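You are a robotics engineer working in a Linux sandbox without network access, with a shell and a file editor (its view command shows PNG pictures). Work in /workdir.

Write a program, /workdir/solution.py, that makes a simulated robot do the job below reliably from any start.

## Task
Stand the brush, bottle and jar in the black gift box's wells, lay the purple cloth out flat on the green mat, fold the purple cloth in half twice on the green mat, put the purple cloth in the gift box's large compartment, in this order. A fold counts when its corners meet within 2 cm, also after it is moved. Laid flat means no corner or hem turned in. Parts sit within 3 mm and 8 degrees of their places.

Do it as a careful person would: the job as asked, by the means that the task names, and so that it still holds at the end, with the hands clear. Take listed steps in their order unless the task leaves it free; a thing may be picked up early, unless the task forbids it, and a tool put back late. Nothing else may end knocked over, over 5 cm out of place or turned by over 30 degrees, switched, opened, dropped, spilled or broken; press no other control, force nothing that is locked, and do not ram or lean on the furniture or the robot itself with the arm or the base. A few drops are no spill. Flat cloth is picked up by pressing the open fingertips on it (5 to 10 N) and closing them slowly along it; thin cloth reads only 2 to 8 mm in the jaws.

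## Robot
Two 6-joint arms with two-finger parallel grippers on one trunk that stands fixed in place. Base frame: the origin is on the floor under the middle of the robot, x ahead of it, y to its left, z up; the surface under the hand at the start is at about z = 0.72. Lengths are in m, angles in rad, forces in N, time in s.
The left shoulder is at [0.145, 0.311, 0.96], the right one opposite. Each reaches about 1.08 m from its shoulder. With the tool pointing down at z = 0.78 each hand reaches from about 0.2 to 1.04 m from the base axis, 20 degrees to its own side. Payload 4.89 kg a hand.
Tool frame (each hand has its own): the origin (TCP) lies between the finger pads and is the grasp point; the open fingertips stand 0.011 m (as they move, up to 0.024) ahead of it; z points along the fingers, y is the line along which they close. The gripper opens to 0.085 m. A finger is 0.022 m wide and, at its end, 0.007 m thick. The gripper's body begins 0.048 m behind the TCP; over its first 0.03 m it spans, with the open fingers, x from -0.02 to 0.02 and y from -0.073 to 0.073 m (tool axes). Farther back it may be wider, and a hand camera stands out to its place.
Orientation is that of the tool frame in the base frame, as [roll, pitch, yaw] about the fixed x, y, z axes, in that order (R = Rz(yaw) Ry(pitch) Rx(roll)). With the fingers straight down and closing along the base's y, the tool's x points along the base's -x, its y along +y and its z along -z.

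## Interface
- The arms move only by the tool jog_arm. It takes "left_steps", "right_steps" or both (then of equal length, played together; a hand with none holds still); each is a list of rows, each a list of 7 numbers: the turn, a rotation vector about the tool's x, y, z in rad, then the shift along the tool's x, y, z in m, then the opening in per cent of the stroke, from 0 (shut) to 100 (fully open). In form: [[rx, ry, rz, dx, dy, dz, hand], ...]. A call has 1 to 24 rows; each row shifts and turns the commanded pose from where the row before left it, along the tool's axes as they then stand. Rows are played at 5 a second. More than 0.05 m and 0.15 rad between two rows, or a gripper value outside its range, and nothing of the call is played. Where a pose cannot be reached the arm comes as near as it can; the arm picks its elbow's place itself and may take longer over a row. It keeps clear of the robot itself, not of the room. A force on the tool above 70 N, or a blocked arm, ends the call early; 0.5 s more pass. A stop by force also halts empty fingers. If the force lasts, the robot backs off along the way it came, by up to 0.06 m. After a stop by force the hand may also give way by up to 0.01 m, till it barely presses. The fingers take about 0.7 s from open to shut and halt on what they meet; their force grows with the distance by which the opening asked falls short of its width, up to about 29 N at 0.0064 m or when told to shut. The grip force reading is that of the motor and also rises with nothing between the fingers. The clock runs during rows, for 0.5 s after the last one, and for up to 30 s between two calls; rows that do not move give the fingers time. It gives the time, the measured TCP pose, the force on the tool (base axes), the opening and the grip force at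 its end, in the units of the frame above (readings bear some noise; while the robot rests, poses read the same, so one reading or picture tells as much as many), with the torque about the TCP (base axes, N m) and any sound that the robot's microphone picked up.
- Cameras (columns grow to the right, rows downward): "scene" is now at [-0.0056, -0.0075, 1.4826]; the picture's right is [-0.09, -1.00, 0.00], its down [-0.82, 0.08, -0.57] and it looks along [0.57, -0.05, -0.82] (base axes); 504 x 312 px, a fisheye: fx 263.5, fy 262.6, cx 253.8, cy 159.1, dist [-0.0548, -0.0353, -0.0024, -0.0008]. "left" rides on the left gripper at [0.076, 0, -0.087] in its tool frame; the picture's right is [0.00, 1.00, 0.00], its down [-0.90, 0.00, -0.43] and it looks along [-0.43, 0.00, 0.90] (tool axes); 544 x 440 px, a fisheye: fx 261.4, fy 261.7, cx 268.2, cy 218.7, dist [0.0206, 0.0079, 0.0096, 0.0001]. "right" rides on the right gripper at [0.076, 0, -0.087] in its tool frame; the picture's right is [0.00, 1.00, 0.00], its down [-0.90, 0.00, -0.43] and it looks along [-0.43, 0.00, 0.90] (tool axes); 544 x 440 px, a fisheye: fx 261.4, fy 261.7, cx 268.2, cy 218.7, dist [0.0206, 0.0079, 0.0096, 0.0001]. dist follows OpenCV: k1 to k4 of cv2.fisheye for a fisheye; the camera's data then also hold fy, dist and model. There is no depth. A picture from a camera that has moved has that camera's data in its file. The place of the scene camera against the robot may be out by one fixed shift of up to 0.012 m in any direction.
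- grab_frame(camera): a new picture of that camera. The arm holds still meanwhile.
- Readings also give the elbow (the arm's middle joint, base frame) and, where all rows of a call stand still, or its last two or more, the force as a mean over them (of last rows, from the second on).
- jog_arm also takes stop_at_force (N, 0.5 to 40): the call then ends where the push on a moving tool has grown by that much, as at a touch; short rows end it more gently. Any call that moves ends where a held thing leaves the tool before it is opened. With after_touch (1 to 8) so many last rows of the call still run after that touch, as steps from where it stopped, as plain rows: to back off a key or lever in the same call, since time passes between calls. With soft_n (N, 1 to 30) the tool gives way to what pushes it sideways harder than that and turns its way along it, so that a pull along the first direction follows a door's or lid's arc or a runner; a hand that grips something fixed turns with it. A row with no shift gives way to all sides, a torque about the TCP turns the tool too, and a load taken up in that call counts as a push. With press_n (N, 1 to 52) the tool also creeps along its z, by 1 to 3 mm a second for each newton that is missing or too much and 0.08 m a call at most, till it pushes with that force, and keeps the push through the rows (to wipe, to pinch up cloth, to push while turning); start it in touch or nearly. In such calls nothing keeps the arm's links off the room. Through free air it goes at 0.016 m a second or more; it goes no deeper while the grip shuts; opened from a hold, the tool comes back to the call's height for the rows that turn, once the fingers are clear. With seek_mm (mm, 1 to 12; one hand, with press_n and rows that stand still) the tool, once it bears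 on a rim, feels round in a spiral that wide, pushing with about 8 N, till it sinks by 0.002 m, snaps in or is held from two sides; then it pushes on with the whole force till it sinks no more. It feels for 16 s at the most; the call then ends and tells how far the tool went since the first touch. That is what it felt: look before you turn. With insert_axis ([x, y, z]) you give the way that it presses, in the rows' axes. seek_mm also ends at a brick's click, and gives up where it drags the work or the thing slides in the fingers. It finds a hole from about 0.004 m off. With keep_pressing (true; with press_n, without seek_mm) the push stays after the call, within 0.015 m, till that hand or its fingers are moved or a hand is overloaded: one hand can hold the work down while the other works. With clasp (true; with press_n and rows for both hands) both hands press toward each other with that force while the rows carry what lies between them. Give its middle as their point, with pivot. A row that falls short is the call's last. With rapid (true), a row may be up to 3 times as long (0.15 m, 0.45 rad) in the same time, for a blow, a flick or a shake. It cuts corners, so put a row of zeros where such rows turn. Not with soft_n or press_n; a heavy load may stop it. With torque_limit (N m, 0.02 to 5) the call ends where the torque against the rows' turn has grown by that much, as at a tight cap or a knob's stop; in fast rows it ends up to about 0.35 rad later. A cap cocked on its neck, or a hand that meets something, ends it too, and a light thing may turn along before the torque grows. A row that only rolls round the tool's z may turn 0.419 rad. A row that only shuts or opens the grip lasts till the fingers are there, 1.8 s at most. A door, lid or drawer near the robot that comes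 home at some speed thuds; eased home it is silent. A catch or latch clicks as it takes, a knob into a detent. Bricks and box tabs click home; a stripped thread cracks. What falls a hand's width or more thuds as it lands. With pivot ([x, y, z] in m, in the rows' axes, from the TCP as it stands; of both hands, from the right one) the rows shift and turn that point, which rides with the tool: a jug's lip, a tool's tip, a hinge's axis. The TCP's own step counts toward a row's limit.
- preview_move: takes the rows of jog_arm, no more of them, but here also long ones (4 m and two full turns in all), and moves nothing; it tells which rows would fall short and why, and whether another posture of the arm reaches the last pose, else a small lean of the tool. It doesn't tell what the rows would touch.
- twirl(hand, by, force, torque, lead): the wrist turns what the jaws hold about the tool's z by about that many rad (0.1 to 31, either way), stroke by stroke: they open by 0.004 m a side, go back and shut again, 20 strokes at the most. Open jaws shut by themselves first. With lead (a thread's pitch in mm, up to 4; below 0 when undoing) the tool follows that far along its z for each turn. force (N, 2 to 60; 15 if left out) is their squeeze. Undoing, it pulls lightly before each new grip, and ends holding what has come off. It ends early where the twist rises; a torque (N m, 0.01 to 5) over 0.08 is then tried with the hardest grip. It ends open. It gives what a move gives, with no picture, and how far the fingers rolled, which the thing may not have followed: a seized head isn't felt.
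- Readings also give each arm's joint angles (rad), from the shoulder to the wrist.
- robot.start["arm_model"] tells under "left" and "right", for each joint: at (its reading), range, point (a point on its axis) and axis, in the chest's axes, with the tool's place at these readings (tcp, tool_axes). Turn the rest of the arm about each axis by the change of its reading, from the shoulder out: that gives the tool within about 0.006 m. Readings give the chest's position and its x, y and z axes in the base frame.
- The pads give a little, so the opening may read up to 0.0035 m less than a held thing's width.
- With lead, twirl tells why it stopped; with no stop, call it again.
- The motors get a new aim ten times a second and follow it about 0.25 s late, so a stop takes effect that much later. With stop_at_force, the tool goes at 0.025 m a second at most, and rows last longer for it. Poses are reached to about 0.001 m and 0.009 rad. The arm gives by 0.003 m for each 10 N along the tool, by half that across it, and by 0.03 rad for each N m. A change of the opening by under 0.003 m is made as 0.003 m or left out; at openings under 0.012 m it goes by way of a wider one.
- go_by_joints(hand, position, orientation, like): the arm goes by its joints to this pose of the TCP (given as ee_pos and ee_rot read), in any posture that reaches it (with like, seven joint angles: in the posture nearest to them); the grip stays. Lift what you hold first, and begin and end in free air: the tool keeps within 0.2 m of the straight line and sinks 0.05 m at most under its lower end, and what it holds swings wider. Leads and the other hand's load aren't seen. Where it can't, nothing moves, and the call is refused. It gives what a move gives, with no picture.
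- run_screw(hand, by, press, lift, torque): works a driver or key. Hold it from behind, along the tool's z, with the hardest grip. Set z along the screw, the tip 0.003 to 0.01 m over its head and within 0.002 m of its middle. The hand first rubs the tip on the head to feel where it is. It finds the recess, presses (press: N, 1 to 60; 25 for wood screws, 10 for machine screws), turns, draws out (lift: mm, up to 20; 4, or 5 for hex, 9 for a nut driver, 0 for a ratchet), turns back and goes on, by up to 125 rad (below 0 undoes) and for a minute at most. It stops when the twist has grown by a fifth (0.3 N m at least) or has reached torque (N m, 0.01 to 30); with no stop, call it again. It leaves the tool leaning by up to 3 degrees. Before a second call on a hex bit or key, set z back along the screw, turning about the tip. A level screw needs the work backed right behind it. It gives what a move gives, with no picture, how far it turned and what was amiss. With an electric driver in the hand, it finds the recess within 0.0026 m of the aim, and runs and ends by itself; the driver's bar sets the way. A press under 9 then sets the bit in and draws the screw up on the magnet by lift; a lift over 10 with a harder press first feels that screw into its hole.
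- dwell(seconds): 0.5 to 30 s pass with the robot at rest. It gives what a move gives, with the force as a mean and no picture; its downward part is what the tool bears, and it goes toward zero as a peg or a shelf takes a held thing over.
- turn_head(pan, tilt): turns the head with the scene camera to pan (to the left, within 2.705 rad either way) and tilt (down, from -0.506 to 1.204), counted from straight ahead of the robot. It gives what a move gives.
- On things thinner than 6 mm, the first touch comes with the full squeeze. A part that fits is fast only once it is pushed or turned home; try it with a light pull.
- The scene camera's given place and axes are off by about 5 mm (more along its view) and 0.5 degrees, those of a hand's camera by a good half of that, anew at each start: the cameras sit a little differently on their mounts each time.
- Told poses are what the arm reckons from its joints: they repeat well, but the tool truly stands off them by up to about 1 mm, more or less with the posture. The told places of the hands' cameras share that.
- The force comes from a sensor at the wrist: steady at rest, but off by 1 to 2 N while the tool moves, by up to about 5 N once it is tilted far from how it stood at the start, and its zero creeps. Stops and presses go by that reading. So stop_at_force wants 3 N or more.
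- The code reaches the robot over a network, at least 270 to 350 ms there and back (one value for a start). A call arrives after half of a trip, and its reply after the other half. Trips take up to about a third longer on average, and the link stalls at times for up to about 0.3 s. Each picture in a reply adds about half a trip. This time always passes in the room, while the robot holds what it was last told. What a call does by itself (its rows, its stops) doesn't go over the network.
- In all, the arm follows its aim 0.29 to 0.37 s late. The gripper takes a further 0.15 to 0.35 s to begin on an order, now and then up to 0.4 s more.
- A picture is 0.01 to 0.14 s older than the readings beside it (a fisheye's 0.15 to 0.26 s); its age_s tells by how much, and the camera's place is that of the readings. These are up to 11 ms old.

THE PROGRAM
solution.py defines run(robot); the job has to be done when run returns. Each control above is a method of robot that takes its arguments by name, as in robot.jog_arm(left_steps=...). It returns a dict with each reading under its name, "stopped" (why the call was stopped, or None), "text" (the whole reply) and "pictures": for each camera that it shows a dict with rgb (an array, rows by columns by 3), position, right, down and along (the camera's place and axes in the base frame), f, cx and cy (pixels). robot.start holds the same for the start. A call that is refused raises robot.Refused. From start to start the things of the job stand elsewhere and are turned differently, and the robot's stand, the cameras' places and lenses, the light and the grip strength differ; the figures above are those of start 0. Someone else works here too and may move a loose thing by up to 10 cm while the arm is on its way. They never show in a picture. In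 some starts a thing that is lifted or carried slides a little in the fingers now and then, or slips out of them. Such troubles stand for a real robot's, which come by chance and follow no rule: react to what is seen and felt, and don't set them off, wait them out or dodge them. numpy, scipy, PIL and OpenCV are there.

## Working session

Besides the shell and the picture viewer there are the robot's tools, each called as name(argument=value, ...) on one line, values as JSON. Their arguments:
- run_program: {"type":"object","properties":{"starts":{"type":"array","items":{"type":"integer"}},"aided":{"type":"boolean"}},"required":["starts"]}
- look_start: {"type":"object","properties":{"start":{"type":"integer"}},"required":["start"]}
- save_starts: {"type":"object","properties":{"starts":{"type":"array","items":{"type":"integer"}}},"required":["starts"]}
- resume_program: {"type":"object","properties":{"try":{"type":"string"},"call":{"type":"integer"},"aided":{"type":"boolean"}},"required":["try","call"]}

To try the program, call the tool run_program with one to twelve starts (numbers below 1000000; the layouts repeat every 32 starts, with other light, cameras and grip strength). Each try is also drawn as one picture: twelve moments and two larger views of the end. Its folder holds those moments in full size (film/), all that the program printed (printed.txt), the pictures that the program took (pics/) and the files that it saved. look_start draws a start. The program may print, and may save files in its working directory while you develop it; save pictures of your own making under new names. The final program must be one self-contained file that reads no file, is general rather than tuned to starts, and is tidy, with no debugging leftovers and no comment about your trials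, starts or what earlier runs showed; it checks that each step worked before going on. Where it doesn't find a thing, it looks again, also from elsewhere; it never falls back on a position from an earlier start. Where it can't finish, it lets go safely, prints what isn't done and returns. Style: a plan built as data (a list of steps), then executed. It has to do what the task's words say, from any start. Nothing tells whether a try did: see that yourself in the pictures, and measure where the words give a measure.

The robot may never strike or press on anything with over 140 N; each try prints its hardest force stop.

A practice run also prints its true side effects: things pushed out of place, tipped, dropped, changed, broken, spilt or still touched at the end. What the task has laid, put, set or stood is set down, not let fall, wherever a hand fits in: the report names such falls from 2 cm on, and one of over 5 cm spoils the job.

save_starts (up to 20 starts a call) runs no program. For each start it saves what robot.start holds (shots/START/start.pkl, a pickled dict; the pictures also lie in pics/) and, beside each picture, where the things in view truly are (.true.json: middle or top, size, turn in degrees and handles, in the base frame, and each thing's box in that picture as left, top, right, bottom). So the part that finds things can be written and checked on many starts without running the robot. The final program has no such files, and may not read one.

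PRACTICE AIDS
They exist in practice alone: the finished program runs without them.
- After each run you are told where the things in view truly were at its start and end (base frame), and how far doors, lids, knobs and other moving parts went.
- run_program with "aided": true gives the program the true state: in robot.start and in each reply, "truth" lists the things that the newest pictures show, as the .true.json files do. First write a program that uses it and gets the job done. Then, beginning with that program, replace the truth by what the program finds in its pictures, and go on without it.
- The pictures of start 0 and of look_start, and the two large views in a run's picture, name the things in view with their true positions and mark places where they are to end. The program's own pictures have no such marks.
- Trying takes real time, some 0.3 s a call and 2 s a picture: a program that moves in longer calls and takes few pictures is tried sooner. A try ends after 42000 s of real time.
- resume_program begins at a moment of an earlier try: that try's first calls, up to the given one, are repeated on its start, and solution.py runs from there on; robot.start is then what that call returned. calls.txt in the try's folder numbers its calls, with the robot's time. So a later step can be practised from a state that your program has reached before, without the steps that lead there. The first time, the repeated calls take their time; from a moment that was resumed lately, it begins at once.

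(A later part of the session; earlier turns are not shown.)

```bash
cd /workdir; cat dev/fold.py
```

```text
# ---------------------------------------------------------------- folding and stowing the cloth

class Spoilt(Trouble):
    """The cloth is out of shape, and has to be laid out afresh."""


# A hand has the packet's spine, `hang` from its hems and `aside` of its middle; it is turned so, and tipped by `tip` besides.
Hold = namedtuple("Hold", "hand hang aside turn tip")

# The fingers lead the packet one way to `finish`, on a floor so far above the table; they are turned so, and end tipped by `tip`.
Laying = namedtuple("Laying", "cost lead finish floor turn tip")


class Folder:
    """Folds the flat cloth twice and puts it in the box.

    Lifted by a ridge on the line of the fold, the cloth hangs doubled, and is laid down so. The fingers are
    tipped back as they lay it, for the cloth keeps a sharp bend.
    """

    def __init__(self, hands):
        self.hands, self.room, self.arms = hands, hands.room, hands.arms
        self.folds = []          # the sides of the cloth on which its folds lie
        self.hang = 0.132        # how far the cloth reaches from the fingers that hold its fold
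        self.tip = 0.0           # how far the fingers were tipped as they laid the last fold
        self.outline = None

    def second_fold_cost(self, middle, line):
        """How awkward it is to pinch the cloth, folded once, at both ends of a line; allowing for it to lie a little further off."""
        pinches = [Pinch(middle + 0.012 * unit(middle) + side * 0.05 * line, leftward(line), 0.05) for side in (1, -1)]
        left, right = sorted(pinches, key=lambda pinch: -pinch.place @ leftward(unit(middle)))
        return np.clip(self.hands.best_poses(dict(left=left, right=right))[0] - 0.65, 0, 9)

    def stowing_cost(self, middle, spine, tip):
        """How awkward it is to take the cloth, folded twice, by its spine."""
        ways = self.hands.pinch_poses(self.room.box_hand, Pinch(middle + 0.07 * spine, -spine, 0.04, tip=tip), 0.0, np.zeros(2))
        return min((cost for cost, _ in ways), default=3.0)

    def warping(self, places, height, turns, lead, tip):
        """How ill the arms can hold a ridge over these places, turned and tipped so."""
        turns = {hand: tipped(turn, lead, tip) for hand, turn in turns.items()}
        leg = {hand: self.hands.leaning(hand, xy, height, turns[hand], line=lead) for hand, xy in places.items()}
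        leans = [q[4:] - turns[hand][1:] for hand, q in leg.items()]
        return sum(4 * abs(lean @ leftward(lead)) + 1.5 * max(lean @ lead, 0) for lean in leans) + self.hands.awkward(leg, leftward(lead))

    def best_laying(self, places, turns, width, run, most, sequel):
        """Where the hands are to end as they lay the held cloth down, the way to lead it, their tip, and its middle's place.

        `sequel` tells how well that suits the step that follows.
        """
        room, options, best = self.room, [], (np.inf,)
        between, obstacles = np.mean(list(places.values()), 0), room.obstacles()
        for side, *offset in itertools.product((1, -1), np.linspace(-0.132, 0.132, 12), np.linspace(-0.14, 0.14, 11)):
            lead, spot = side * leftward(unit(places["left"] - between)), room.spot(*offset)
            inside = room.within_mat(spot + [a * SIDE / 4 * lead + b * width / 2 * leftward(lead) for a in (1, -1) for b in (1, -1)])
            free = free_from(obstacles, spot - lead * run / 2, lead, (SIDE / 4 + 0.02 + run / 2, width / 2))
            cost = 25 * max(0.03 - inside, 0) + 200 * max(0.012 - inside, 0) + 40 * max(0.03 - free, 0) + 0.5 * length(spot - room.HANDY * room.out)
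            options += [(cost + 1.5 * (most - tip), lead, tip, spot) for tip in {most, most / 2, 0.0}]
        for cost, lead, tip, spot in sorted(options, key=lambda each: each[0]):
            ends = {hand: xy + spot + lead * (self.hang - SIDE / 4) - between for hand, xy in places.items()}
            for weight, back, height, share in ((0.8, 0.0, 0.003, 1), (0.7, self.hang + run + 0.02, self.hang + 0.03, 0), (0.4, -0.05, 0.03, 1)):
                if cost < best[0] - 0.05:
                    cost += weight * self.warping({hand: xy - back * lead for hand, xy in ends.items()}, height, turns, lead, share * tip)
            cost += sequel(spot, lead, tip) if cost < best[0] - 0.05 else 0.0
            if cost < best[0] - 0.05:
                best = (cost, ends, lead, tip, spot)
        DBG.log("     laying", round(best[0], 2), "lead", best[2], "tip", best[3], "at", best[4])  # dbg
        return best[1:]

    def hem_reaches(self, hand):
        """How far the cloth is seen to reach to either side of the ridge that the hands hold."""
        view, here = self.arms.look(hand), self.hands.fingertips(hand)[:2]
        inward, steps = unit(self.hands.fingertips(OTHER[hand])[:2] - here), np.arange(0.09, 0.175, 0.001)
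        lines = here + np.arange(0, 0.045, 0.005)[:, None, None] * inward
        reaches = []
        for side in (1, -1):
            points = at_height(lines + side * steps[:, None] * leftward(inward), TABLE + 0.004)
            shown = view.shows(points)[:, 25:60].all(1)
            if shown.any():
                reaches.append(steps[0] + 0.001 * np.median((view.sample(purpleness(view), points) > 0).sum(1)[shown]))
        return reaches

    def fold_pinches(self, first, second, insets, opening):
        """Pinches near both ends of a line across the cloth."""
        line = unit(second - first)
        return self.hands.easiest([Pinch(place, leftward(line), opening) for place in (first + insets[0] * line, second - insets[1] * line)])

    def take_fold(self, outline, pinches, how):
        """Pinch up a ridge on the line of the fold, and see that as much cloth lies to either side of it."""
        hands = self.hands
        DBG.log("     take fold", pinches["left"].opening, tuple(how), round(hands.best_poses(pinches)[0], 2))  # dbg
        hands.pinch(pinches, outline, how=how)
        reaches = np.array([reach for hand in HANDS for reach in self.hem_reaches(hand)] or [self.hang])
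        DBG.rel("pinched", self.arms, HANDS, pinches["left"].inward, True); DBG.log("     reaches", (reaches * 1000).round())  # dbg
        if np.ptp(reaches) > 0.03 or not 0.105 < reaches.mean() < 0.148:
            hands.unpinch({hand: pinch.inward for hand, pinch in pinches.items()}, 0.06, 0.0)
            raise Spoilt("the fingers did not catch the line of the fold")
        self.hang = reaches.mean() - 0.002

    def lay_doubled(self, width, run, low, most, sequel):
        """Lift the cloth by the ridge that the hands hold, and lay it on the mat with that fold ahead.

        Its hems are first drawn along for `run`, which takes the slack out of the lower layer.
        """
        arms, hands, hang = self.arms, self.hands, self.hang
        places, turns = {hand: hands.fingertips(hand)[:2] for hand in HANDS}, {hand: arms.pose(hand)[3:] for hand in HANDS}
        ends, lead, tip, hands.seen_at = self.best_laying(places, turns, width, run, most, sequel)
        low = max(0.002, low - 0.007 * np.sin(tip))
        path = [(hang + run + 0.02, hang + 0.03), (hang + run, hang), (hang + 0.55 * run, hang - 0.009, 0.2 * tip),
                (hang + 0.05 * run, hang - 0.02, 0.5 * tip), (0.65 * hang, 0.55 * hang, 0.9 * tip), (0.043, 0.03, tip),
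                (0.022, low + 0.002, tip), (0.0, low, tip)]
        lifted, legs = hands.legs(places, turns, lead, [(0.0, hang + 0.03)], line=lead), hands.legs(ends, turns, lead, path, line=lead)
        hands.carry(lifted + legs[:1], step=0.025, rest=3)
        DBG.rel("hanging", arms, HANDS, lead, True)  # dbg
        hands.carry(legs[1:], step=0.025)
        DBG.rel("carried", arms, HANDS, lead, True); DBG.log("       lean", [(arms.pose(hand)[4:] @ np.c_[lead, leftward(lead)]).round(2) for hand in HANDS], [hands.fingertips(hand).round(4) for hand in HANDS])  # dbg
        self.folds, self.tip = self.folds + [lead], tip

    def look_folded(self, z=TABLE):
        """The folded cloth's outline, and its size across its last fold and along it."""
        count = len(self.folds)
        self.outline = self.hands.find(0.32 - 0.06 * count, turns=(-1.2, 1.2), z=z + 0.0025 * count)
        DBG.state("folded%d" % count, self.room, self.outline, 0.23 - 0.05 * count); DBG.folded(count, self.folds[-1])  # dbg
        return [length(np.subtract(*self.outline.halving(way))) for way in (self.folds[-1], leftward(self.folds[-1]))]

    def look_at_packet(self, z=TABLE):
        """See that the layers of the cloth, folded twice, lie on each other."""
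        sizes = self.look_folded(z)
        neat = 0.134 < min(sizes) and max(sizes) < 0.16 and self.outline.gaps.max() < 0.012
        DBG.log("     neat", neat); neat = neat or V["lenient"]  # dbg
        if not neat:
            raise Spoilt("the corners of the purple cloth do not meet")

    def fold_once(self, attempt):
        """Fold the cloth so that its less even corners come to lie underneath, where the next fold hems them in."""
        room, hands = self.room, self.hands
        self.folds, outline = [], hands.find()
        DBG.state("flat", room, outline, 0.18)  # dbg
        if outline.flaw() > (0.013 if attempt else 0.024) or room.within_mat(outline.points) < 0:
            raise Spoilt("the purple cloth no longer lies flat on the mat")
        uneven = outline.gaps + 0.8 * hands.corner_heights(outline)

        def sequel(middle, lead, tip):
            return self.second_fold_cost(middle, lead) + 60 * (uneven[outline.outward @ lead < 0].max() - uneven.min())
        options = [self.fold_pinches(*outline.halving(way), (0.02, 0.02), 0.046) for way in (room.out, room.left)]
        self.take_fold(outline, options[hands.best_poses(options[0])[1] is None], Nip(7, 0.026, 0.0045 / (1 + attempt)))
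        self.lay_doubled(SIDE, 0.09, 0.004, 0.68, sequel)
        hands.let_go(HANDS, 0.014, 0.04 * self.folds[0], 0.003)
        across, along = self.look_folded()
        if not (0.135 < across < 0.162 and 0.275 < along < 0.31):
            raise Spoilt("the first fold is askew")

    def fold_again(self, attempt):
        hands = self.hands
        if len(self.folds) != 1:
            raise Spoilt("the second fold was broken off")
        if attempt:
            self.look_folded()
        (hems, spine), ends = self.outline.halving(self.folds[0]), sorted(self.outline.corners, key=lambda corner: corner @ self.folds[0])[2:]
        along = unit(ends[1] - ends[0])
        pinches = self.fold_pinches(hems + along * ((spine - hems) @ along), spine, (0.026, 0.02), V["fold2"][0])
        self.take_fold(self.outline, pinches, Nip(*V["fold2"][1:]))
        self.lay_doubled(SIDE / 2, 0.125, 0.006, 0.6, self.stowing_cost)
        hands.let_go(HANDS, 0.02, 0.004 * self.folds[1])
        self.look_at_packet()
        DBG.closeup("fold2", hands, self.outline.middle - 0.05 * sum(self.folds), 0.07)  # dbg

    def take_spine(self, hand, attempt):
        """Take the packet by its spine, the outer finger sliding under it; after a failure, further in."""
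        arms, hands = self.arms, self.hands
        if attempt:
            self.look_at_packet()
        hems, edge = self.outline.halving(self.folds[1])
        spine = self.folds[1] = unit(edge - hems)
        inset, opening, tip, how = [(0.003, 0.04, self.tip, Nip(0, 0.0, 0.002)), (0.012, 0.05, self.tip, Nip(0, 0.0, 0.002)),
                                    (0.025, 0.04, 0.11, Nip(5))][min(attempt, 2)]
        place = hems + (np.clip(length(edge - hems), 0.144, 0.155) - inset) * spine
        hands.pinch({hand: Pinch(place, -spine, opening, opening / 2, 0.0, tip)}, self.outline, how=how)
        DBG.rel("pinched3", arms, [hand], spine, True)  # dbg
        if arms.opening(hand) < 0.0027 and not attempt:
            hands.carry([{hand: shifted(arms.pose(hand), z=-0.012)}])
            hands.let_go([hand], 0.02)
            raise Trouble("the fingers caught only the outer layer of the purple cloth")
        offset, held = hands.fingertips(hand)[:2] - hems, tipped(arms.pose(hand)[3:], spine, -tip)
        return Hold(hand, offset @ spine, offset @ leftward(spine), held, tip)

    def laying(self, hold, middle, floor, lead, margin, most):
        """The least awkward way to lay the packet with its hems `margin` behind `middle`, and how awkward that is."""
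        arms, hands, hand, obstacles, options = self.arms, self.hands, hold.hand, self.room.obstacles(), []
        turn = bearing(lead) - bearing(self.folds[1])
        finish = middle + (hold.hang - margin) * lead + hold.aside * leftward(lead)
        held = np.append(arms.unwound(hand, pose(finish, TABLE, hold.turn[0] + turn))[3], turned(UP * turn)[:2, :2] @ hold.turn[1:])
        first = hands.reaching(hand, finish - 0.18 * lead, 0.16, held, line=lead)
        for tip in np.linspace(0, most, 4):
            last = hands.leaning(hand, finish, floor + 0.005, tipped(held, lead, tip), line=lead)
            free = min(arms.clear_of(hand, shifted(last, z=z), opening, obstacles) for opening, z in ((0.0, 0.0), (0.02, 0.002)))
            askew = [abs((q[4:] - held[1:]) @ leftward(lead)) for q in (first, last)]
            cost = length(first[4:]) + 2 * askew[0] + 3 * askew[1] + max(last[4:] @ lead, -most) + 0.01 * tip + 10 * margin \
                + 0.2 * abs(held[0] - hold.turn[0]) + 2 * max(arms.twist(hand, last) - 2.5, 0) + 200 * max(0.004 - free, 0)
            options.append(Laying(cost, lead, finish, floor, held, tip))
        return min(options, key=lambda laying: laying.cost)

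    def lay_packet(self, hold, laying, path):
        """Let the packet hang, and lay it down along a path of (way still to go, height, share of the tip)."""
        arms, hands, hand, hang, lead = self.arms, self.hands, hold.hand, hold.hang, laying.lead
        DBG.log("     stowing", hand, np.round([laying.cost, laying.tip, hang], 3), lead)  # dbg
        lifted = hands.legs({hand: hands.fingertips(hand)[:2]}, {hand: hold.turn}, self.folds[1],
                            [(0.3 * hang, 0.7 * hang, 0.3 * hold.tip), (0.5 * hang, hang + 0.02), (0.5 * hang, path[0][1])])
        low = 0.007 * (1 - np.sin(laying.tip))
        path = [(back, laying.floor + height, share * laying.tip) for back, height, share in path + [(0.018, low + 0.005, 1.0), (0.0, low, 1.0)]]
        legs = hands.legs({hand: laying.finish}, {hand: laying.turn}, lead, path, line=lead)
        self.folds = [turned(UP * (bearing(lead) - bearing(self.folds[1])))[:2, :2] @ fold for fold in self.folds]
        try:
            hands.carry(lifted + legs[:1], step=0.025, rest=2)
            DBG.rel("hanging3", arms, [hand], lead, True)  # dbg
            hands.draw_out(legs[1:])
        except Trouble as trouble:
            raise Spoilt(trouble) from None
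        DBG.rel("carried3", arms, [hand], lead, True)  # dbg
        hands.seen_at, self.tip = laying.finish - 0.06 * lead, laying.tip
        hands.let_go([hand], max(arms.opening(hand) + 0.011, 0.014), 0.002 * lead, 0.002)
        self.look_at_packet(TABLE + laying.floor)

    def even_up(self, attempt):
        """Let the packet hang by its spine, which draws its layers level, and lay it on the mat again."""
        if not V["settle"]: return  # dbg
        hold = self.take_spine(self.room.handiest(self.outline.middle), attempt)
        laying, hang = self.laying(hold, self.outline.middle, 0.0, self.folds[1], SIDE / 4, 0.6), hold.hang
        self.lay_packet(hold, laying, [(hang + 0.145, hang + 0.04, 0.0), (hang + 0.145, hang + 0.025, 0.0), (hang + 0.125, hang, 0.0), (hang + 0.07, hang - 0.009, 0.2),
                                       (hang + 0.006, hang - 0.02, 0.5), (0.65 * hang, 0.55 * hang, 0.9), (0.043, 0.03, 1.0)])
        DBG.closeup("settled", self.hands, self.outline.middle - 0.05 * sum(self.folds), 0.07)  # dbg

    def stow(self, attempt):
        room = self.room
        hand = min(HANDS, key=lambda hand: max(self.arms.stretch(hand, pose(xy, TABLE + 0.05)) for xy in (room.box.place, self.outline.middle)))
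        room.find_box(hand)
        hold, home = self.take_spine(hand, attempt), room.box(COMPARTMENT)
        leads = [heading(bearing(room.box.axes[:, 0]) + quarter * np.pi / 2) for quarter in (-1, 0, 1)]
        laying = min((self.laying(hold, home[:2], home[2] - TABLE, lead, margin, 0.45) for lead in leads for margin in (0.069, 0.078)),
                     key=lambda laying: laying.cost)
        hang = hold.hang
        self.lay_packet(hold, laying, [(hang + 0.056, hang + 0.11, 0.0), (hang + 0.056, hang + 0.025, 0.0), (hang + 0.011, hang, 0.3),
                                       (hang - 0.024, 0.75 * hang, 0.7), (0.048, 0.032, 1.0)])
        DBG.log("off lead/left", ((self.outline.middle - home[:2]) @ np.c_[laying.lead, leftward(laying.lead)] * 1000).round()); DBG.closeup("stowed", self.hands, self.outline.middle - 0.04 * sum(self.folds), 0.125)  # dbg
        if np.abs((room.box.inverse()(at_height(self.outline.points, home[2])) - COMPARTMENT)[:, :2]).max() > 0.1:
            raise Spoilt("the purple cloth does not lie wholly in the compartment")
```

```bash
cd /workdir; cat dev/plan.py dev/e18.py dev/mk.sh
```

```text
# ---------------------------------------------------------------- the plan

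# `action` is told how often it has just failed. `put_down` frees the hands after a failure.
Step = namedtuple("Step", "aim action tries put_down")

LAY_OUT = "lay the purple cloth out flat on the green mat"


def make_plan(room):
    fitter, hands = Fitter(room), Pincher(room)
    spreader, folder = Spreader(hands), Folder(hands)
    DBG.folder = folder  # dbg
    return [
        Step("find the green mat and the gift box", room.survey, 4, fitter.put_down),
        Step("calibrate the hands' cameras", room.calibrate, 4, fitter.put_down),
        *(Step(f"stand the {part.name} in its well", functools.partial(fitter.stand, part), 10, fitter.put_down) for part in PARTS),
        Step(LAY_OUT, spreader.lay_flat, 2, spreader.put_down),
        Step("fold the purple cloth in half", folder.fold_once, 4, spreader.put_down),
        Step("fold the purple cloth in half again", folder.fold_again, 4, spreader.put_down),
        Step("even up the layers of the purple cloth", folder.even_up, 4, spreader.put_down),
        Step("put the purple cloth in the large compartment", folder.stow, 4, spreader.put_down),
        Step("see that the parts still stand in their wells", fitter.review, 4, fitter.put_down),
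    ]


def carry_out(plan, room):
    """Take the steps in order, going back to laying the cloth out when it is spoilt; returns the aims that were not reached."""
    aims, index, attempt, setbacks = [step.aim for step in plan], 0, 0, 0
    while index < len(plan):
        step = plan[index]
        try:
            DBG.log("STEP", step.aim, attempt, "real", round(time.time() - DBG.t0))  # dbg
            if step.aim == LAY_OUT: V["cap"] = min(V["cap"], DBG.now() + V["budget"])  # dbg
            step.action(attempt)
            index, attempt = index + 1, 0
        except Trouble as trouble:
            print(f"{step.aim}: {trouble}")
            DBG.log("TROUBLE", trouble)  # dbg
            with contextlib.suppress(Trouble):
                step.put_down()
            if isinstance(trouble, Stuck):
                room.park()
            attempt += 1
            if isinstance(trouble, Spoilt) and setbacks < 6:
                index, attempt, setbacks = aims.index(LAY_OUT), 0, setbacks + 1
            elif attempt == step.tries and step.aim.startswith("stand"): index, attempt = index + 1, 0  # dbg
            elif isinstance(trouble, Spoilt) or attempt == step.tries:
                break
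    return aims[index:]


def run(robot):
    room = Workplace(robot)
    DBG.arms = room.arms; DBG.note(robot.start)  # dbg
    undone = carry_out(make_plan(room), room)
    room.park()
    print("Not done: " + "; ".join(undone) if undone else "Done.")

ORDER = [65, 66, 67, 68, 71, 74, 77, 80, 82, 86, 89, 95]
K = ORDER.index(START) if START in ORDER else 0


def variant(k):
    nip = [(0.045, 12, 0.021, 0.0084), (0.045, 10, 0.021, 0.0072), (0.045, 12, 0.026, 0.0084)][k % 3]
    return {"budget": 560, "cap": 1e9, "lenient": True, "settle": k % 4 != 3, "fold2": nip}


V = variant(K)


def run(robot):
    DBG.log(V)
    try:
        room = Workplace(robot)
        DBG.arms = room.arms; DBG.note(robot.start)
        DBG.log("undone", carry_out(make_plan(room), room))
        room.park()
    except (Trouble, SystemExit) as t:
        DBG.log('END', t)
    except Exception:
        DBG.log(traceback.format_exc()); print('crash')
    DBG.log('real', time.time() - DBG.t0)
#!/bin/sh
cd /workdir && cat dev/core.py dev/dbg.py dev/things.py dev/sheet.py dev/arms.py dev/room.py dev/parts.py dev/pinch.py dev/cloth.py dev/fold.py dev/plan.py dev/$1.py > solution.py && python -m pyflakes solution.py 2>/dev/null | head; python -c "import ast;ast.parse(open('/workdir/solution.py').read())"
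```

```bash
cd /workdir; cat dev/sheet.py dev/dbg.py
```

```text
# ---------------------------------------------------------------- seeing the cloth

SIDE = 0.287                 # the cloth's edge

Tip = namedtuple("Tip", "place angle inward")


def purpleness(view):
    red, blue, _ = view.tints()
    return np.minimum(red + blue - 0.36, 2 * np.minimum(red + 0.03, blue - 0.15))


class Outline:
    """The cloth's outline from above, anticlockwise in even steps."""

    STEP = 0.002

    def __init__(self, points, cut_off):
        closed = np.vstack([points, points[:1]])
        run = np.append(0, np.cumsum(np.linalg.norm(np.diff(closed, axis=0), axis=1)))
        self.points = np.stack([np.interp(np.arange(0, run[-1], self.STEP), run, column) for column in closed.T], 1)
        shape = (self.points * 1000).astype(np.float32)
        if cv2.contourArea(shape, oriented=True) < 0:
            self.points = self.points[::-1]
        moments = cv2.moments(shape)
        self.share = moments["m00"] * 1e-6 / SIDE ** 2
        self.centre = np.array([moments["m10"], moments["m01"]]) / moments["m00"] / 1000
        self.cut_off = cut_off
        self.corners = self._fitted_corners()
        self.sides = np.linalg.norm(np.roll(self.corners, -1, 0) - self.corners, axis=1)
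        self.middle = self.corners.mean(0)
        self.outward = np.array([unit(corner - self.middle) for corner in self.corners])
        self.points_out = self.points[(self.points @ self.outward.T).argmax(0)]
        self.gaps = ((self.corners - self.points_out) * self.outward).sum(1)
        widths = [np.ptp(self.points[(self.points - point) @ way > -0.003] @ leftward(way)) for point, way in zip(self.points_out, self.outward)]
        self.faults = np.maximum(self.gaps, np.subtract(widths, 0.011))      # a corner that is turned in is blunt

    def _fitted_corners(self):
        """Where straight lines through the middle parts of the four sides meet."""
        rough, lines = rectangle_round(self.points), []
        for start, end in zip(rough, np.roll(rough, -1, 0)):
            way, span = unit(end - start), length(end - start)
            along, inward = (self.points - start) @ way, (self.points - start) @ leftward(way)
            on_side = (np.abs(along / span - 0.5) < 0.36) & (inward < 0.03)
            if on_side.sum() < 12:
                return rough
            slope, offset = np.polyfit(along[on_side], inward[on_side], 1)
            normal = leftward(way) - np.clip(slope, -0.3, 0.3) * way
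            lines.append((normal, normal @ start + offset))
        return np.array([np.linalg.solve([a[0], b[0]], [a[1], b[1]]) for a, b in zip(lines[-1:] + lines, lines)])

    def halving(self, way):
        """The middles of the two sides that `way` crosses, the second further that way."""
        middles = (self.corners + np.roll(self.corners, 1, 0)) / 2
        index = np.argmax([unit(each - self.middle) @ way for each in middles])
        return middles[index - 2], middles[index]

    def flaw(self):
        """By how much the outline falls short of the open cloth's: at a corner, along a hem or by being askew."""
        hems = np.linalg.norm(self.points_out - np.roll(self.points_out, 1, 0), axis=1)
        diagonals = np.linalg.norm(self.corners[:2] - self.corners[2:], axis=1)
        return max(self.faults.max(), SIDE - 0.003 - hems.min(), np.ptp(diagonals) / 2 - 0.005, np.ptp(self.sides) - 0.007)

    def beside(self, tip, toward, distance):
        """The edge so far from a tip toward another place, and the way along it."""
        index = np.linalg.norm(self.points - tip, axis=1).argmin()
        steps = np.array([distance - 0.02, distance, distance + 0.02]) / self.STEP
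        before, edge, after = min((self.points[(index + (side * steps).astype(int)) % len(self.points)] for side in (1, -1)),
                                  key=lambda points: length(points[2] - toward))
        return edge, unit(after - before)

    def depth(self, points):
        """How far inside the outline each point lies."""
        shape = (self.points * 1000).astype(np.float32)
        return np.array([cv2.pointPolygonTest(shape, tuple(point * 1000), True) for point in points]) / 1000

    def bends(self):
        """Every point of the outline, with the angle that it makes there."""
        ahead, behind = (np.arctan2(*(np.roll(self.points, shift, 0) - self.points).T[::-1]) for shift in (-12, 12))
        angles = (behind - ahead) % (2 * np.pi)
        return list(map(Tip, self.points, angles, heading(ahead + angles / 2).T))

    def tips(self, bluntest=2.4):
        """The places where the outline comes to a point."""
        bends = self.bends()
        angles = np.array([bend.angle for bend in bends])
        sharpest = ndimage.minimum_filter1d(angles, 18, mode="wrap")
        return [bends[i] for i in np.flatnonzero((angles == sharpest) & (angles < max(bluntest, angles.min() + 0.01)))]

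    def shoulders(self, grip):
        """Where cloth that trails from `grip` stands out most to either side of its tail, the wider side first."""
        rays = self.points - grip
        reach = np.linalg.norm(rays, axis=1)
        spread = (reach > 0.65 * reach.max()) * np.arctan2(rays @ leftward(rays[reach.argmax()]), rays @ rays[reach.argmax()])
        return [self.bends()[i] for i in sorted((spread.argmax(), spread.argmin()), key=lambda i: -abs(spread[i]))]

    def hems(self):
        """Pairs of tips that may be the two ends of one hem, each with how much speaks against that."""
        found = []
        for first, second in itertools.permutations(self.tips(2.5), 2):
            way, span = unit(second.place - first.place), length(second.place - first.place)
            if not 0.72 * SIDE < span < 1.08 * SIDE or leftward(way) @ (self.centre - first.place) < 0:
                continue
            bulge = np.abs(self.depth(np.linspace(first.place, second.place, 12))).max()
            inward = [unit(leftward(way) + way), unit(leftward(way) - way)]
            skew = sum(abs(wrap(bearing(tip.inward) - bearing(ideal))) + 0.5 * abs(tip.angle - 1.65)
                       for tip, ideal in zip((first, second), inward))
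            ends = [Tip(tip.place, tip.angle, unit(tip.inward + ideal)) for tip, ideal in zip((first, second), inward)]
            found.append((skew + 25 * bulge + 30 * max(0.0, 0.96 * SIDE - span), ends))
        return found


def cloth_outline(views, near, half=0.4, cell=0.0015, z=TABLE + 0.002):
    """The outline that all the views agree on, or None where they show no cloth."""
    chart = Chart(near, half, cell, z)
    score = np.min([np.where(view.shows(chart.points), view.sample(purpleness(view), chart.points), np.inf) for view in views], 0)
    unseen = np.isinf(score)
    mask = ndimage.binary_opening(ndimage.binary_closing((score > 0) & ~unseen, iterations=2))
    for points, area in chart.patches(mask)[:1]:
        if area > 0.003:
            columns, rows = chart.cells(points).round().astype(int).T
            cut_off = ndimage.binary_dilation(unseen, iterations=3, border_value=1)[rows, columns].any()
            return Outline(ndimage.gaussian_filter1d(points, 1.0, axis=0, mode="wrap"), bool(cut_off))
    return None

import time, os, pickle, traceback
class _Dbg:
    def __init__(self):
        self.f = open('log.txt', 'w'); self.n = 0; self.arms = None; self.truth = {}; self.t0 = time.time(); self.views = 0
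        os.makedirs('d', exist_ok=True)
    def now(self):
        return self.arms.readings['t'] if self.arms else 0
    def log(self, *a):
        with np.printoptions(precision=4, suppress=True, linewidth=200):
            print('%6.1f' % self.now(), *a, file=self.f, flush=True)
    def note(self, r):
        for t in r.get('truth') or []:
            self.truth[t['name']] = t
    def saw(self, arms, cam, view):
        self.arms = arms; self.note(arms.readings); self.views += 1
        view.id = self.views; view.cam = cam; self.last = view
        pickle.dump(dict(view={k: v for k, v in view.__dict__.items()}, truth=dict(self.truth), readings={k: v for k, v in arms.readings.items() if k not in ('pictures', 'truth', 'text', 'arm_model')}), open('d/v%03d.pkl' % self.views, 'wb'))
    def corners(self):
        t = self.truth.get('purple cloth')
        return None if t is None else np.array(t['own_corners'])
    def cloth(self, tag):
        t = self.truth.get('purple cloth')
        if t:
            c = np.array(t['own_corners'])
            self.log(tag, 'TRUE open', t['lies_open'], 'top', t['top_z'], 'sides', np.linalg.norm(c - np.roll(c, -1, 0), axis=1).round(3), t['own_corners'], {k: v for k, v in t.items() if k not in ('name','centre','corners','own_corners','lies_open','top_z','box')})
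    def pic(self, tag, view, centre, half=0.27, marks=(), outline=None, z=0.722, size=360):
        ch = Chart(centre, half, 2 * half / size, z)
        im = view.sample(view.rgb, ch.points).copy()
        P = lambda p: tuple(int(round(x)) for x in ch.cells(p[:2]))
        if outline is not None:
            for p in outline[::3]: cv2.circle(im, P(p), 0, (255, 255, 255), -1)
        c = self.corners()
        if c is not None:
            for p in c: cv2.circle(im, P(p), 4, (255, 255, 0), 1)
        for p in marks: cv2.drawMarker(im, P(p), (255, 0, 0), cv2.MARKER_CROSS, 9, 1)
        im = np.ascontiguousarray(im.transpose(1, 0, 2)[::-1, ::-1])
        self.save(tag, im)
    def save(self, tag, im):
        self.n += 1
        cv2.imwrite('d/%03d_%s.png' % (self.n, tag), im[..., ::-1])
    NAMES = {'brush': 'velvet brush', 'bottle': 'cleaner bottle', 'jar': 'stylus gel jar'}
    def box(self, box, share):
        t = self.truth.get('black gift box')
        self.log('box', round(share, 2), t and ((box.place - t['centre'] + UP * 0.015) * 1000).round(1), t and round(np.degrees(wrap(bearing(box.axes[:, 0]) - np.radians(t['yaw']))), 1), 'tilt', round(np.degrees(box.tilt()), 1))
    def part(self, tag, part, frame, overlap):
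        t = self.truth.get(self.NAMES[part.name])
        self.log(tag, part.name, round(overlap, 2), frame and t and ((frame(UP * part.height / 2) - t['centre']) * 1000).round(1), frame and round(np.degrees(frame.tilt())), t and t['tilt'])
    def inhand(self, tag, fitter, part, hand, held):
        v = fitter.arms.look(hand); t = self.truth.get(self.NAMES[part.name]); tool = fitter.arms.frame(hand)
        want = tool * held.inverse(); f, o = part_closely(part, [v], want, (3, 1.5, 0.8)); m = UP * part.height / 2
        self.log('  inhand', tag, 'v', v.id, 'true', t and ((t['centre'] - want(m)) @ tool.axes * 1000).round(1), t and t['tilt'], 'seen', ((f(m) - want(m)) @ tool.axes * 1000).round(1), round(o, 2), 'open', fitter.arms.opening(hand))
        self.save(tag + part.name, v.rgb[100:380, 130:410])
    def seat(self, part):
        t, b = self.truth.get(self.NAMES[part.name]), self.truth.get('black gift box')
        if t and b:
            self.log('  TRUE seat', part.name, ((np.array(t['centre']) - b['centre'] + UP * (0.015 - part.height / 2)) @ turned(UP * np.radians(b['yaw'])) * 1000).round(1), 'tilt', t['tilt'], 'box', b['centre'], b['yaw'])
    def state(self, tag, room, outline=None, half=0.22, marks=()):
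        """true corners in the table's frame (out, to_box, height), mm"""
        t = self.truth.get('purple cloth')
        if t:
            c = np.array(t['own_corners']); r = np.c_[(c[:, :2] - room.mat) @ room.out, (c[:, :2] - room.mat) @ room.to_box, c[:, 2] - TABLE]
            self.log(tag, 'v', self.views, 'open', t['lies_open'], 'top', round((t['top_z'] - TABLE) * 1000), 'sides', (np.linalg.norm(c - np.roll(c, -1, 0), axis=1) * 1000).round().astype(int), 'dg', (np.linalg.norm(c[:2] - c[2:], axis=1) * 1000).round().astype(int), (r * 1000).round().astype(int).tolist())
        if outline is not None:
            self.log('     seen', round(outline.share, 2), (outline.sides * 1000).round().astype(int), 'gaps', (outline.gaps * 1000).round().astype(int), (outline.faults * 1000).round().astype(int), 'flaw', round(outline.flaw() * 1000, 1))
            self.pic(tag, self.last, outline.centre, half, marks, None)
    def heights(self, outline, heights):
        c = self.corners()
        if c is None: return
        c = c[[np.linalg.norm(c[:, :2] - p, axis=1).argmin() for p in outline.corners]]
        self.log('     heights v', self.views, (heights * 1000).round(), 'true', ((c[:, 2] - TABLE) * 1000).round(), 'gaps', (outline.gaps * 1000).round(), 'true', (((outline.corners - c[:, :2]) * outline.outward).sum(1) * 1000).round())
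    def held(self, tag, arms, hands, way, pic=False):
        """true corners against the fingertips (along way, leftward, up), mm"""
        self.truth.pop('purple cloth', None); v = arms.look(hands[0])
        if self.corners() is None: arms.look('scene')
        c = self.corners()
        if c is None: return
        for h in hands:
            d = c - arms.frame(h)(UP * 0.024); near = np.argsort(np.linalg.norm(d, axis=1))[:2 if len(hands) == 2 else 4]
            self.log('    ', tag, h, 'opening', arms.opening(h), (np.c_[d[near, :2] @ way, d[near, :2] @ leftward(way), d[near, 2]] * 1000).round().astype(int).tolist())
        if pic: self.save(tag, v.rgb[60:400, 100:440])
    def rel(self, tag, arms, hands, way, pic=False):
        """all true corners against the middle of the fingertips (along way, leftward, up), mm"""
        self.truth.pop('purple cloth', None); v = arms.look(hands[0])
        if self.corners() is None: arms.look('scene')
        c = self.corners()
        if c is None: return
        d = c - np.mean([arms.frame(h)(UP * 0.024) for h in hands], 0)
        self.log('    ', tag, 'v', v.id, [arms.opening(h) for h in hands], (np.c_[d[:, :2] @ way, d[:, :2] @ leftward(way), d[:, 2]] * 1000).round().astype(int).tolist())
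        if pic: self.save(tag, v.rgb[20:420, 40:504])
    first = 0.0; packet = False
    def closeup(self, tag, hands, xy, height):
        hands.watch(hands.room.handiest(xy), xy, height, (-1.3, 1.3)); self.log('     closeup', tag, 'v', self.views)
    def folded(self, times, way):
        c = self.corners()
        if c is None: return 0.0
        R = np.c_[way, leftward(way)]
        if times == 1:
            pairs = min(([(0, 1), (3, 2)], [(0, 3), (1, 2)]), key=lambda ps: sum(length(c[a] - c[b]) for a, b in ps))
            self.log('FOLDED1', [(round(length(c[a] - c[b]) * 1000), (np.append((c[a] - c[b])[:2] @ R, (c[a] - c[b])[2]) * 1000).round().astype(int).tolist()) for a, b in pairs])
            return max(length(c[a] - c[b]) for a, b in pairs)
        else:
            self.log('FOLDED2', round(np.linalg.norm(c[:, None] - c, axis=2).max() * 1000), (np.c_[(c - c.mean(0))[:, :2] @ R, c[:, 2] - TABLE] * 1000).round().astype(int).tolist())
DBG = _Dbg()
START = int(os.getcwd().split('start')[-1]) if 'start' in os.getcwd() else 0
```

```bash
cd /workdir; cat dev/core.py dev/arms.py
```

```text
import contextlib
import copy
import functools
import itertools
from collections import namedtuple

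import cv2
import numpy as np
from scipy import ndimage, optimize
from scipy.spatial.transform import Rotation

HANDS = ("left", "right")
OTHER = {"left": "right", "right": "left"}
TABLE = 0.72
UP = np.array([0.0, 0.0, 1.0])


class Trouble(Exception):
    """A step did not work out and has to be taken up again."""


# ---------------------------------------------------------------- geometry

def unit(v):
    v = np.asarray(v, float)
    return v / (np.linalg.norm(v) + 1e-12)


def length(v):
    return float(np.linalg.norm(v))


def wrap(angle, period=2 * np.pi):
    return (angle + period / 2) % period - period / 2


def heading(angle):
    return np.array([np.cos(angle), np.sin(angle)])


def bearing(v):
    return float(np.arctan2(v[1], v[0]))


def leftward(v):
    return np.array([-v[1], v[0]])


def turned(vector):
    return Rotation.from_rotvec(vector).as_matrix()


def at_height(xy, z):
    xy = np.asarray(xy, float)
    return np.concatenate([xy, np.full(xy.shape[:-1] + (1,), z)], -1)


class Frame:
    """A place with three axes."""

    def __init__(self, place, axes):
        self.place, self.axes = np.asarray(place, float), np.asarray(axes, float)

    def __call__(self, points):
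        return np.asarray(points, float) @ self.axes.T + self.place

    def __mul__(self, other):
        return Frame(self(other.place), self.axes @ other.axes)

    def inverse(self):
        return Frame(-self.place @ self.axes, self.axes.T)

    def nudged(self, change):
        """Shifted by the first three numbers and turned by the last three, in the base's axes."""
        return Frame(self.place + change[:3], turned(change[3:]) @ self.axes)

    def tilt(self):
        return float(np.arccos(np.clip(self.axes[2, 2], -1, 1)))


def pose(xy, z, yaw=0.0, lean=(0.0, 0.0)):
    """A hand's pose: its place, the way its camera faces, and the way its fingers lean off plumb."""
    return np.array([xy[0], xy[1], z, yaw, lean[0], lean[1]], float)


def shifted(q, xy=(0.0, 0.0), z=0.0, yaw=0.0):
    return q + pose(xy, z, yaw)


def frame_of(q):
    return Frame(q[:3], turned([q[5], -q[4], 0.0]) @ turned(UP * q[3]) @ np.diag([-1.0, 1.0, -1.0]))


def pose_of(frame):
    along = frame.axes[:, 2]
    lean = unit(along[:2]) * np.arccos(np.clip(-along[2], -1, 1))
    plumb = turned([-lean[1], lean[0], 0.0]) @ frame.axes
    return pose(frame.place, frame.place[2], bearing(-plumb[:2, 0]), lean)


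def refine(misfit, start, steps, rounds, scale=np.inf):
    """Gauss-Newton on misfit(x), which counts less and less beyond `scale`."""
    x = np.array(start, float)
    for _ in range(rounds):
        now = misfit(x)
        slopes = np.stack([misfit(x + step) - now for step in np.diag(steps)], 1)
        weights = 1 / np.sqrt(1 + (now / scale) ** 2)
        change = np.linalg.lstsq(slopes * weights[:, None], -now * weights, rcond=1e-4)[0]
        x += change / max(1.0, np.abs(change).max() / 12) * steps
        if np.abs(change).max() < 0.1:
            break
    return x


# ---------------------------------------------------------------- cameras

class View:
    """One fisheye picture with its camera's place."""

    WIDEST = 1.35            # the angle off its axis up to which the lens is described
    tinge = (0.0, 0.0)  # dbg

    def __init__(self, picture, opening, tinge):
        self.rgb = np.ascontiguousarray(picture["rgb"])
        self.place = np.array(picture["position"], float)
        self.axes = np.array([picture["right"], picture["down"], picture["along"]], float).T
        self.focal = np.array([picture["f"], picture.get("fy", picture["f"])], float)
        self.middle = np.array([picture["cx"], picture["cy"]], float)
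        self.dist = np.array(picture.get("dist", np.zeros(4)), float)
        self.opening, self.tinge = opening, tinge

    def remounted(self, error):
        """The same view from a camera that sits off by `error` (shift and turn in its own axes)."""
        view = copy.copy(self)
        view.place, view.axes = self.place + self.axes @ error[:3], self.axes @ turned(error[3:])
        return view

    def _bend(self, t):
        k, s = self.dist, t * t
        return t * (1 + s * (k[0] + s * (k[1] + s * (k[2] + s * k[3]))))

    def project(self, points):
        q = (np.asarray(points, float) - self.place) @ self.axes
        r = np.hypot(q[..., 0], q[..., 1]) + 1e-12
        t = np.minimum(np.arctan2(r, q[..., 2]), self.WIDEST)
        return q[..., :2] * (self._bend(t) / r)[..., None] * self.focal + self.middle

    def cast(self, points, z):
        """Where the points appear on the level z."""
        rays = np.asarray(points, float) - self.place
        return (self.place + rays * ((z - self.place[2]) / np.minimum(rays[..., 2:], -1e-3)))[..., :2]

    def sample(self, image, points):
        px = self.project(points).astype(np.float32)
        return cv2.remap(image, px[..., 0], px[..., 1], cv2.INTER_LINEAR)

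    def tints(self):
        """The logarithms of red over green, of blue over green, and of the brightness."""
        red, green, blue = np.log(cv2.GaussianBlur(self.rgb.astype(np.float32), (0, 0), 0.7) + 6).transpose(2, 0, 1)
        return red - green - self.tinge[0], blue - green - self.tinge[1], (red + green + blue) / 3

    def shows(self, points):
        """Which of the points lie in the picture, and not behind the camera's own gripper."""
        rows, columns = self.rgb.shape[:2]
        px = self.project(points)
        across, down = np.moveaxis((px - self.middle) / self.focal, -1, 0)
        seen = (px > 1).all(-1) & (px < (columns - 2, rows - 2)).all(-1) & (np.hypot(across, down) < 1.03)
        if self.opening is not None:
            across, gap = np.abs(across), self.opening / 0.27
            seen &= (down < 0.05 + 0.7 * self.opening) | (across < gap - 0.02) & (down < 0.52) \
                | (across > gap + 0.14 + 1.2 * np.maximum(down - 0.1, 0)) & (down < 0.3)
        return seen


class Chart:
    """A square grid on a level; its columns run along x, its rows along y."""

    def __init__(self, centre, half, cell, z=TABLE):
        self.cell, self.z = cell, z
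        self.size = int(round(2 * half / cell))
        self.origin = np.asarray(centre[:2], float) - half
        self.points = at_height(self.place(np.stack(np.meshgrid(*[np.arange(self.size)] * 2), -1)), z)

    def place(self, cells):
        return self.origin + np.asarray(cells, float) * self.cell

    def cells(self, xy):
        return (np.asarray(xy, float) - self.origin) / self.cell

    def patches(self, mask):
        """The outlines of the mask's patches with their areas, largest first."""
        outlines = cv2.findContours(mask.astype(np.uint8), cv2.RETR_EXTERNAL, cv2.CHAIN_APPROX_NONE)[0]
        found = [(self.place(outline[:, 0]), cv2.contourArea(outline) * self.cell ** 2) for outline in outlines]
        return sorted(found, key=lambda patch: -patch[1])


def rectangle_round(points):
    """The corners of the least rectangle round the points, anticlockwise."""
    corners = cv2.boxPoints(cv2.minAreaRect((points * 1000).astype(np.float32))).astype(float) / 1000
    return corners if leftward(corners[1] - corners[0]) @ (corners[2] - corners[1]) > 0 else corners[::-1]


# ---------------------------------------------------------------- the arms

STROKE = 0.085


def fingertip(opening):
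    """How far the fingertips stand ahead of the TCP."""
    return 0.024 - 0.013 * (max(opening - 0.01, 0) / 0.075) ** 2


def gripper_blocks(opening):
    """The gripper with its camera as blocks (low and high corner) in the tool's frame, for y >= 0."""
    tip, gap = fingertip(opening), opening / 2
    return np.array([[(-0.011, gap, tip - 0.038), (0.011, gap + 0.0075, tip)],
                     [(-0.014, gap, tip - 0.045), (0.014, gap + 0.016, tip - 0.026)],
                     [(-0.02, gap, -0.048), (0.02, gap + 0.031, tip - 0.045)],
                     [(-0.02, 0, -0.078), (0.02, max(gap + 0.031, 0.06), -0.048)],
                     [(-0.042, 0, -0.3), (0.042, 0.046, -0.078)],
                     [(0.04, 0, -0.13), (0.1, 0.025, -0.078)]])


def clearance(q, opening, points):
    """How far a gripper at q keeps from the points, and (but for its fingertips) from the table."""
    blocks, tool = gripper_blocks(opening), frame_of(q)
    middles, halves = blocks.mean(1), (blocks[:, 1] - blocks[:, 0]) / 2
    upward = tool.axes[2] * (1, np.sign(-tool.axes[2, 1]), 1)
    above = (q[2] + middles @ upward - halves @ np.abs(upward))[1:].min() - TABLE
    local = tool.inverse()(points)
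    local[:, 1] = np.abs(local[:, 1])
    outside = np.abs(local[:, None] - middles) - halves
    apart = np.linalg.norm(np.maximum(outside, 0), axis=2) + np.minimum(outside.max(2), 0)
    return min(above - 0.01, apart.min(initial=1.0))


class Slip(Trouble):
    """What a hand held has left it."""


class Stuck(Trouble):
    """An arm cannot go where it was to."""


class Arms:
    """Both arms, moved through poses in the base frame."""

    UPPER_ARM, FOREARM = 0.425, 0.3922
    REACH = 0.800            # shoulder to first wrist joint, a little short of a straight elbow
    FOLDED = 0.195           # the same with the elbow bent as far as it goes
    WRIST_SIDE, WRIST_OUT, WRIST_BACK = 0.1333, 0.0997, 0.242
    ROLL = 2.9

    def __init__(self, robot):
        self.robot = robot
        self.readings = dict(robot.start)
        self.grip = {hand: STROKE for hand in HANDS}
        self.mount = {camera: np.zeros(6) for camera in HANDS + ("scene",)}
        self.tinge = dict.fromkeys(self.mount, (0.0, 0.0))
        chest = np.array(robot.start["chest position"])
        self.shoulder = {hand: chest + robot.start["arm_model"][hand]["point"][0] for hand in HANDS}

    def call(self, control, **arguments):
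        try:
            reply = getattr(self.robot, control)(**arguments)
        except self.robot.Refused as refusal:
            raise Trouble(f"{control} was refused: {refusal}") from None
        self.readings.update(reply)
        DBG.note(reply)  # dbg
        return reply

    def look(self, camera):
        picture = self.call("grab_frame", camera=camera)["pictures"][camera]
        view = View(picture, self.opening(camera) if camera in HANDS else None, self.tinge[camera]).remounted(self.mount[camera])
        DBG.saw(self, camera, view)  # dbg
        return view

    def place(self, hand):
        return np.array(self.readings[hand + "_ee_pos"], float)

    def frame(self, hand):
        return Frame(self.place(hand), Rotation.from_euler("xyz", self.readings[hand + "_ee_rot"]).as_matrix())

    def opening(self, hand):
        return self.readings[hand + "_opening"]

    def squeeze(self, hand):
        return self.readings[hand + "_grasp_force"]

    def pose(self, hand):
        q = pose_of(self.frame(hand))
        roll = self.readings[hand + "_joint angles"][6] * (1 if hand == "left" else -1)
        about = self.posture(hand, q)[0] + roll
        q[3] = about + wrap(q[3] - about)
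        return q

    def posture(self, hand, q):
        """The way the arm points with the hand at q, and how far out and up its forearm ends."""
        along = frame_of(q).axes[:, 2]
        wrist = q[:3] - self.WRIST_BACK * along - self.shoulder[hand]
        side = self.WRIST_SIDE * (1 if hand == "left" else -1)
        azimuth = bearing(wrist) + np.arcsin(np.clip(side / length(wrist[:2]), -1, 1))
        joint = wrist - self.WRIST_OUT * unit(np.cross(along, at_height(leftward(heading(azimuth)), 0)))
        return azimuth, np.array([joint[:2] @ heading(azimuth), joint[2]])

    def stretch(self, hand, q):
        """By how much q is too far for the arm."""
        return length(self.posture(hand, q)[1]) - self.REACH

    def cramp(self, hand, q):
        """By how much q is too near for the arm."""
        return self.FOLDED - length(self.posture(hand, q)[1])

    def links(self, hand, q):
        """Points along the arm, from the shoulder to the wrist, with the hand at q."""
        azimuth, end = self.posture(hand, q)
        span = length(end)
        rise = np.arccos(np.clip((self.UPPER_ARM ** 2 + span ** 2 - self.FOREARM ** 2) / (2 * self.UPPER_ARM * span), -1, 1))
        in_plane = np.linspace(self.UPPER_ARM * heading(bearing(end) + rise), end, 6)
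        points = self.shoulder[hand] + in_plane @ np.array([at_height(heading(azimuth), 0), UP])
        aside = at_height(leftward(heading(azimuth)), 0) * self.WRIST_SIDE * (-1 if hand == "left" else 1)
        upper_arm = np.linspace(self.shoulder[hand], points[0], 4) + aside
        return np.vstack([upper_arm, points, points[-1] + aside / 2, points[-1] + aside, frame_of(q)(-UP * self.WRIST_BACK)])

    def clear_of(self, hand, q, opening, points):
        """How far the gripper and the arm keep from the points, with the hand at q."""
        free = clearance(q, opening, points)
        if length(q[4:]) > 0.4:
            free = min(free, np.linalg.norm(self.links(hand, q)[7:, None] - points, axis=2).min() - 0.075)
        return free

    def apart(self, poses):
        """How much room is left between the two arms with the hands at these poses."""
        gripper = np.array([(0, 0, 0), (0, 0.04, -0.06), (0, -0.04, -0.06), (0.08, 0, -0.1), (0, 0, -0.16)])
        radii = np.append(np.full(13, 0.065), [0.03, 0.04, 0.04, 0.04, 0.055])
        first, second = (np.vstack([self.links(hand, q), frame_of(q)(gripper)]) for hand, q in poses.items())
        return (np.linalg.norm(first[:, None] - second, axis=2) - radii[:, None] - radii).min()

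    def azimuth(self, hand, xy):
        return self.posture(hand, pose(xy, TABLE))[0]

    def unwound(self, hand, q, period=2 * np.pi):
        """Of the poses that do the same as q, the one that turns the wrist least."""
        ahead = self.posture(hand, q)[0]
        return shifted(q, yaw=ahead + wrap(q[3] - ahead, period) - q[3])

    def twist(self, hand, q):
        return abs(q[3] - self.posture(hand, q)[0])

    def leaned(self, hand, q, way=None, most=1.2):
        """q, leaning further (outward, or along `way`) just enough to be reached; None if that fails."""
        way = unit(q[:2] - self.shoulder[hand][:2]) if way is None else way

        def excess(lean):
            return self.stretch(hand, q + pose((0, 0), 0, 0, way * lean))
        if excess(0.0) <= 0:
            return q
        if excess(most) > 0:
            return None
        return q + pose((0, 0), 0, 0, way * optimize.brentq(excess, 0.0, most, xtol=1e-3))

    def drawn_in(self, hand, q):
        """q, drawn toward the shoulder as far as the arm needs to reach it."""
        inward = unit(self.shoulder[hand][:2] - q[:2])
        return next((near for near in (shifted(q, inward * by) for by in np.arange(0, 0.3, 0.01)) if self.stretch(hand, near) <= 0), q)

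    def within_reach(self, hand, q):
        """The nearest pose to q that the arm reaches: leaning outward, and drawn in if that is too little."""
        inward = unit(self.shoulder[hand][:2] - q[:2])
        q = q + pose((0, 0), 0, 0, inward * np.clip(self.cramp(hand, q) / self.WRIST_BACK, 0, 0.5))
        most = max(np.interp(q[2] - TABLE, (0.1, 0.18), (0.9, 1.2)) - length(q[4:]), 0.01)
        for step in range(150):
            reached = self.leaned(hand, shifted(q, inward * 0.004 * step), most=most)
            if reached is not None:
                ahead = self.posture(hand, reached)[0]
                return shifted(reached, yaw=np.clip(q[3], ahead - self.ROLL, ahead + self.ROLL) - q[3])
        return q

    def play(self, paths, **options):
        """Play one (pose, opening) a row for each hand named; returns why it stopped, or None."""
        rows = {hand: [] for hand in paths}
        for hand, path in paths.items():
            before = self.frame(hand)
            for q, opening in path:
                step = before.inverse() * frame_of(q)
                rows[hand].append([*Rotation.from_matrix(step.axes).as_rotvec(), *step.place, 100 * opening / STROKE])
                before = frame_of(q)
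        count = len(next(iter(rows.values())))
        for first in range(0, count, 24):
            reply = self.call("jog_arm", **{hand + "_steps": rows[hand][first:first + 24] for hand in rows}, **options)
            for hand in rows:
                self.grip[hand] = paths[hand][min(first + 24, count) - 1][1]
            if reply.get("stopped"):
                "as much as was asked" in reply["stopped"] or DBG.log("stopped", reply["stopped"][:130])  # dbg
                return reply["stopped"]
        return None

    def paths(self, routes, step=0.045):
        """Each hand's poses, row by row and in step with the other, from where it is through its route."""
        def steps(first, last):
            jumps = last - first
            count = max(np.linalg.norm(jumps[:, :3], axis=1).max() / step, np.linalg.norm(jumps[:, 3:], axis=1).max() / 0.13)
            return np.linspace(first, last, max(int(np.ceil(count - 0.01)), 1) + 1)[1:]

        rows = [np.array([self.pose(hand) for hand in routes])]
        for leg in range(max(len(route) for route in routes.values())):
            for row in steps(rows[-1], np.array([route[min(leg, len(route) - 1)] for route in routes.values()])):
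                rows += list(steps(rows[-1], np.array([self.within_reach(hand, q) for hand, q in zip(routes, row)])))
        return dict(zip(routes, map(list, np.swapaxes(rows, 0, 1))))

    def least_gap(self, routes):
        """How near these routes bring the arms to each other, where that is nearer than they are."""
        still, paths = {hand: self.pose(hand) for hand in HANDS}, self.paths(routes)
        gaps = np.array([self.apart({**still, **dict(zip(paths, row))}) for row in zip(*paths.values())])
        return gaps[gaps < gaps[0] - 0.01].min(initial=np.inf)

    def move(self, routes, grips=None, step=0.045, rest=0, **options):
        """Take each hand named through its list of poses; returns why it stopped, or None."""
        grips, paths = {**self.grip, **(grips or {})}, self.paths(routes, step)
        if self.least_gap(routes) < -0.025:
            raise Stuck("the arms would get in each other's way")
        paths = {hand: path[1:] + [path[-1]] * rest for hand, path in paths.items()}
        stopped = self.play({hand: [(q, grips[hand]) for q in path] for hand, path in paths.items()}, **options)
        if stopped and "left the tool" in stopped:
            raise Slip("it slipped from the fingers")
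        shortfall = max(length(self.place(hand) - paths[hand][-1][:3]) for hand in paths)
        if shortfall > 0.006 and not stopped: DBG.log("SHORT", {h: (np.round(self.pose(h), 3), np.round(paths[h][-1], 3)) for h in paths}, self.readings["text"][:200])  # dbg
        if shortfall > 0.02 and "stop_at_force" not in options:
            raise Stuck("an arm was held up on its way")
        return stopped

    def go(self, hand, *route, grip=None, **options):
        return self.move({hand: route}, None if grip is None else {hand: grip}, **options)

    def set_grips(self, grips, rows=2):
        return self.play({hand: [(self.pose(hand), grip)] * rows for hand, grip in grips.items()})

    def raised(self, hand, z):
        """The hand's pose, lifted to z if it is lower."""
        return shifted(self.pose(hand), z=max(0.0, z - self.place(hand)[2]))
```

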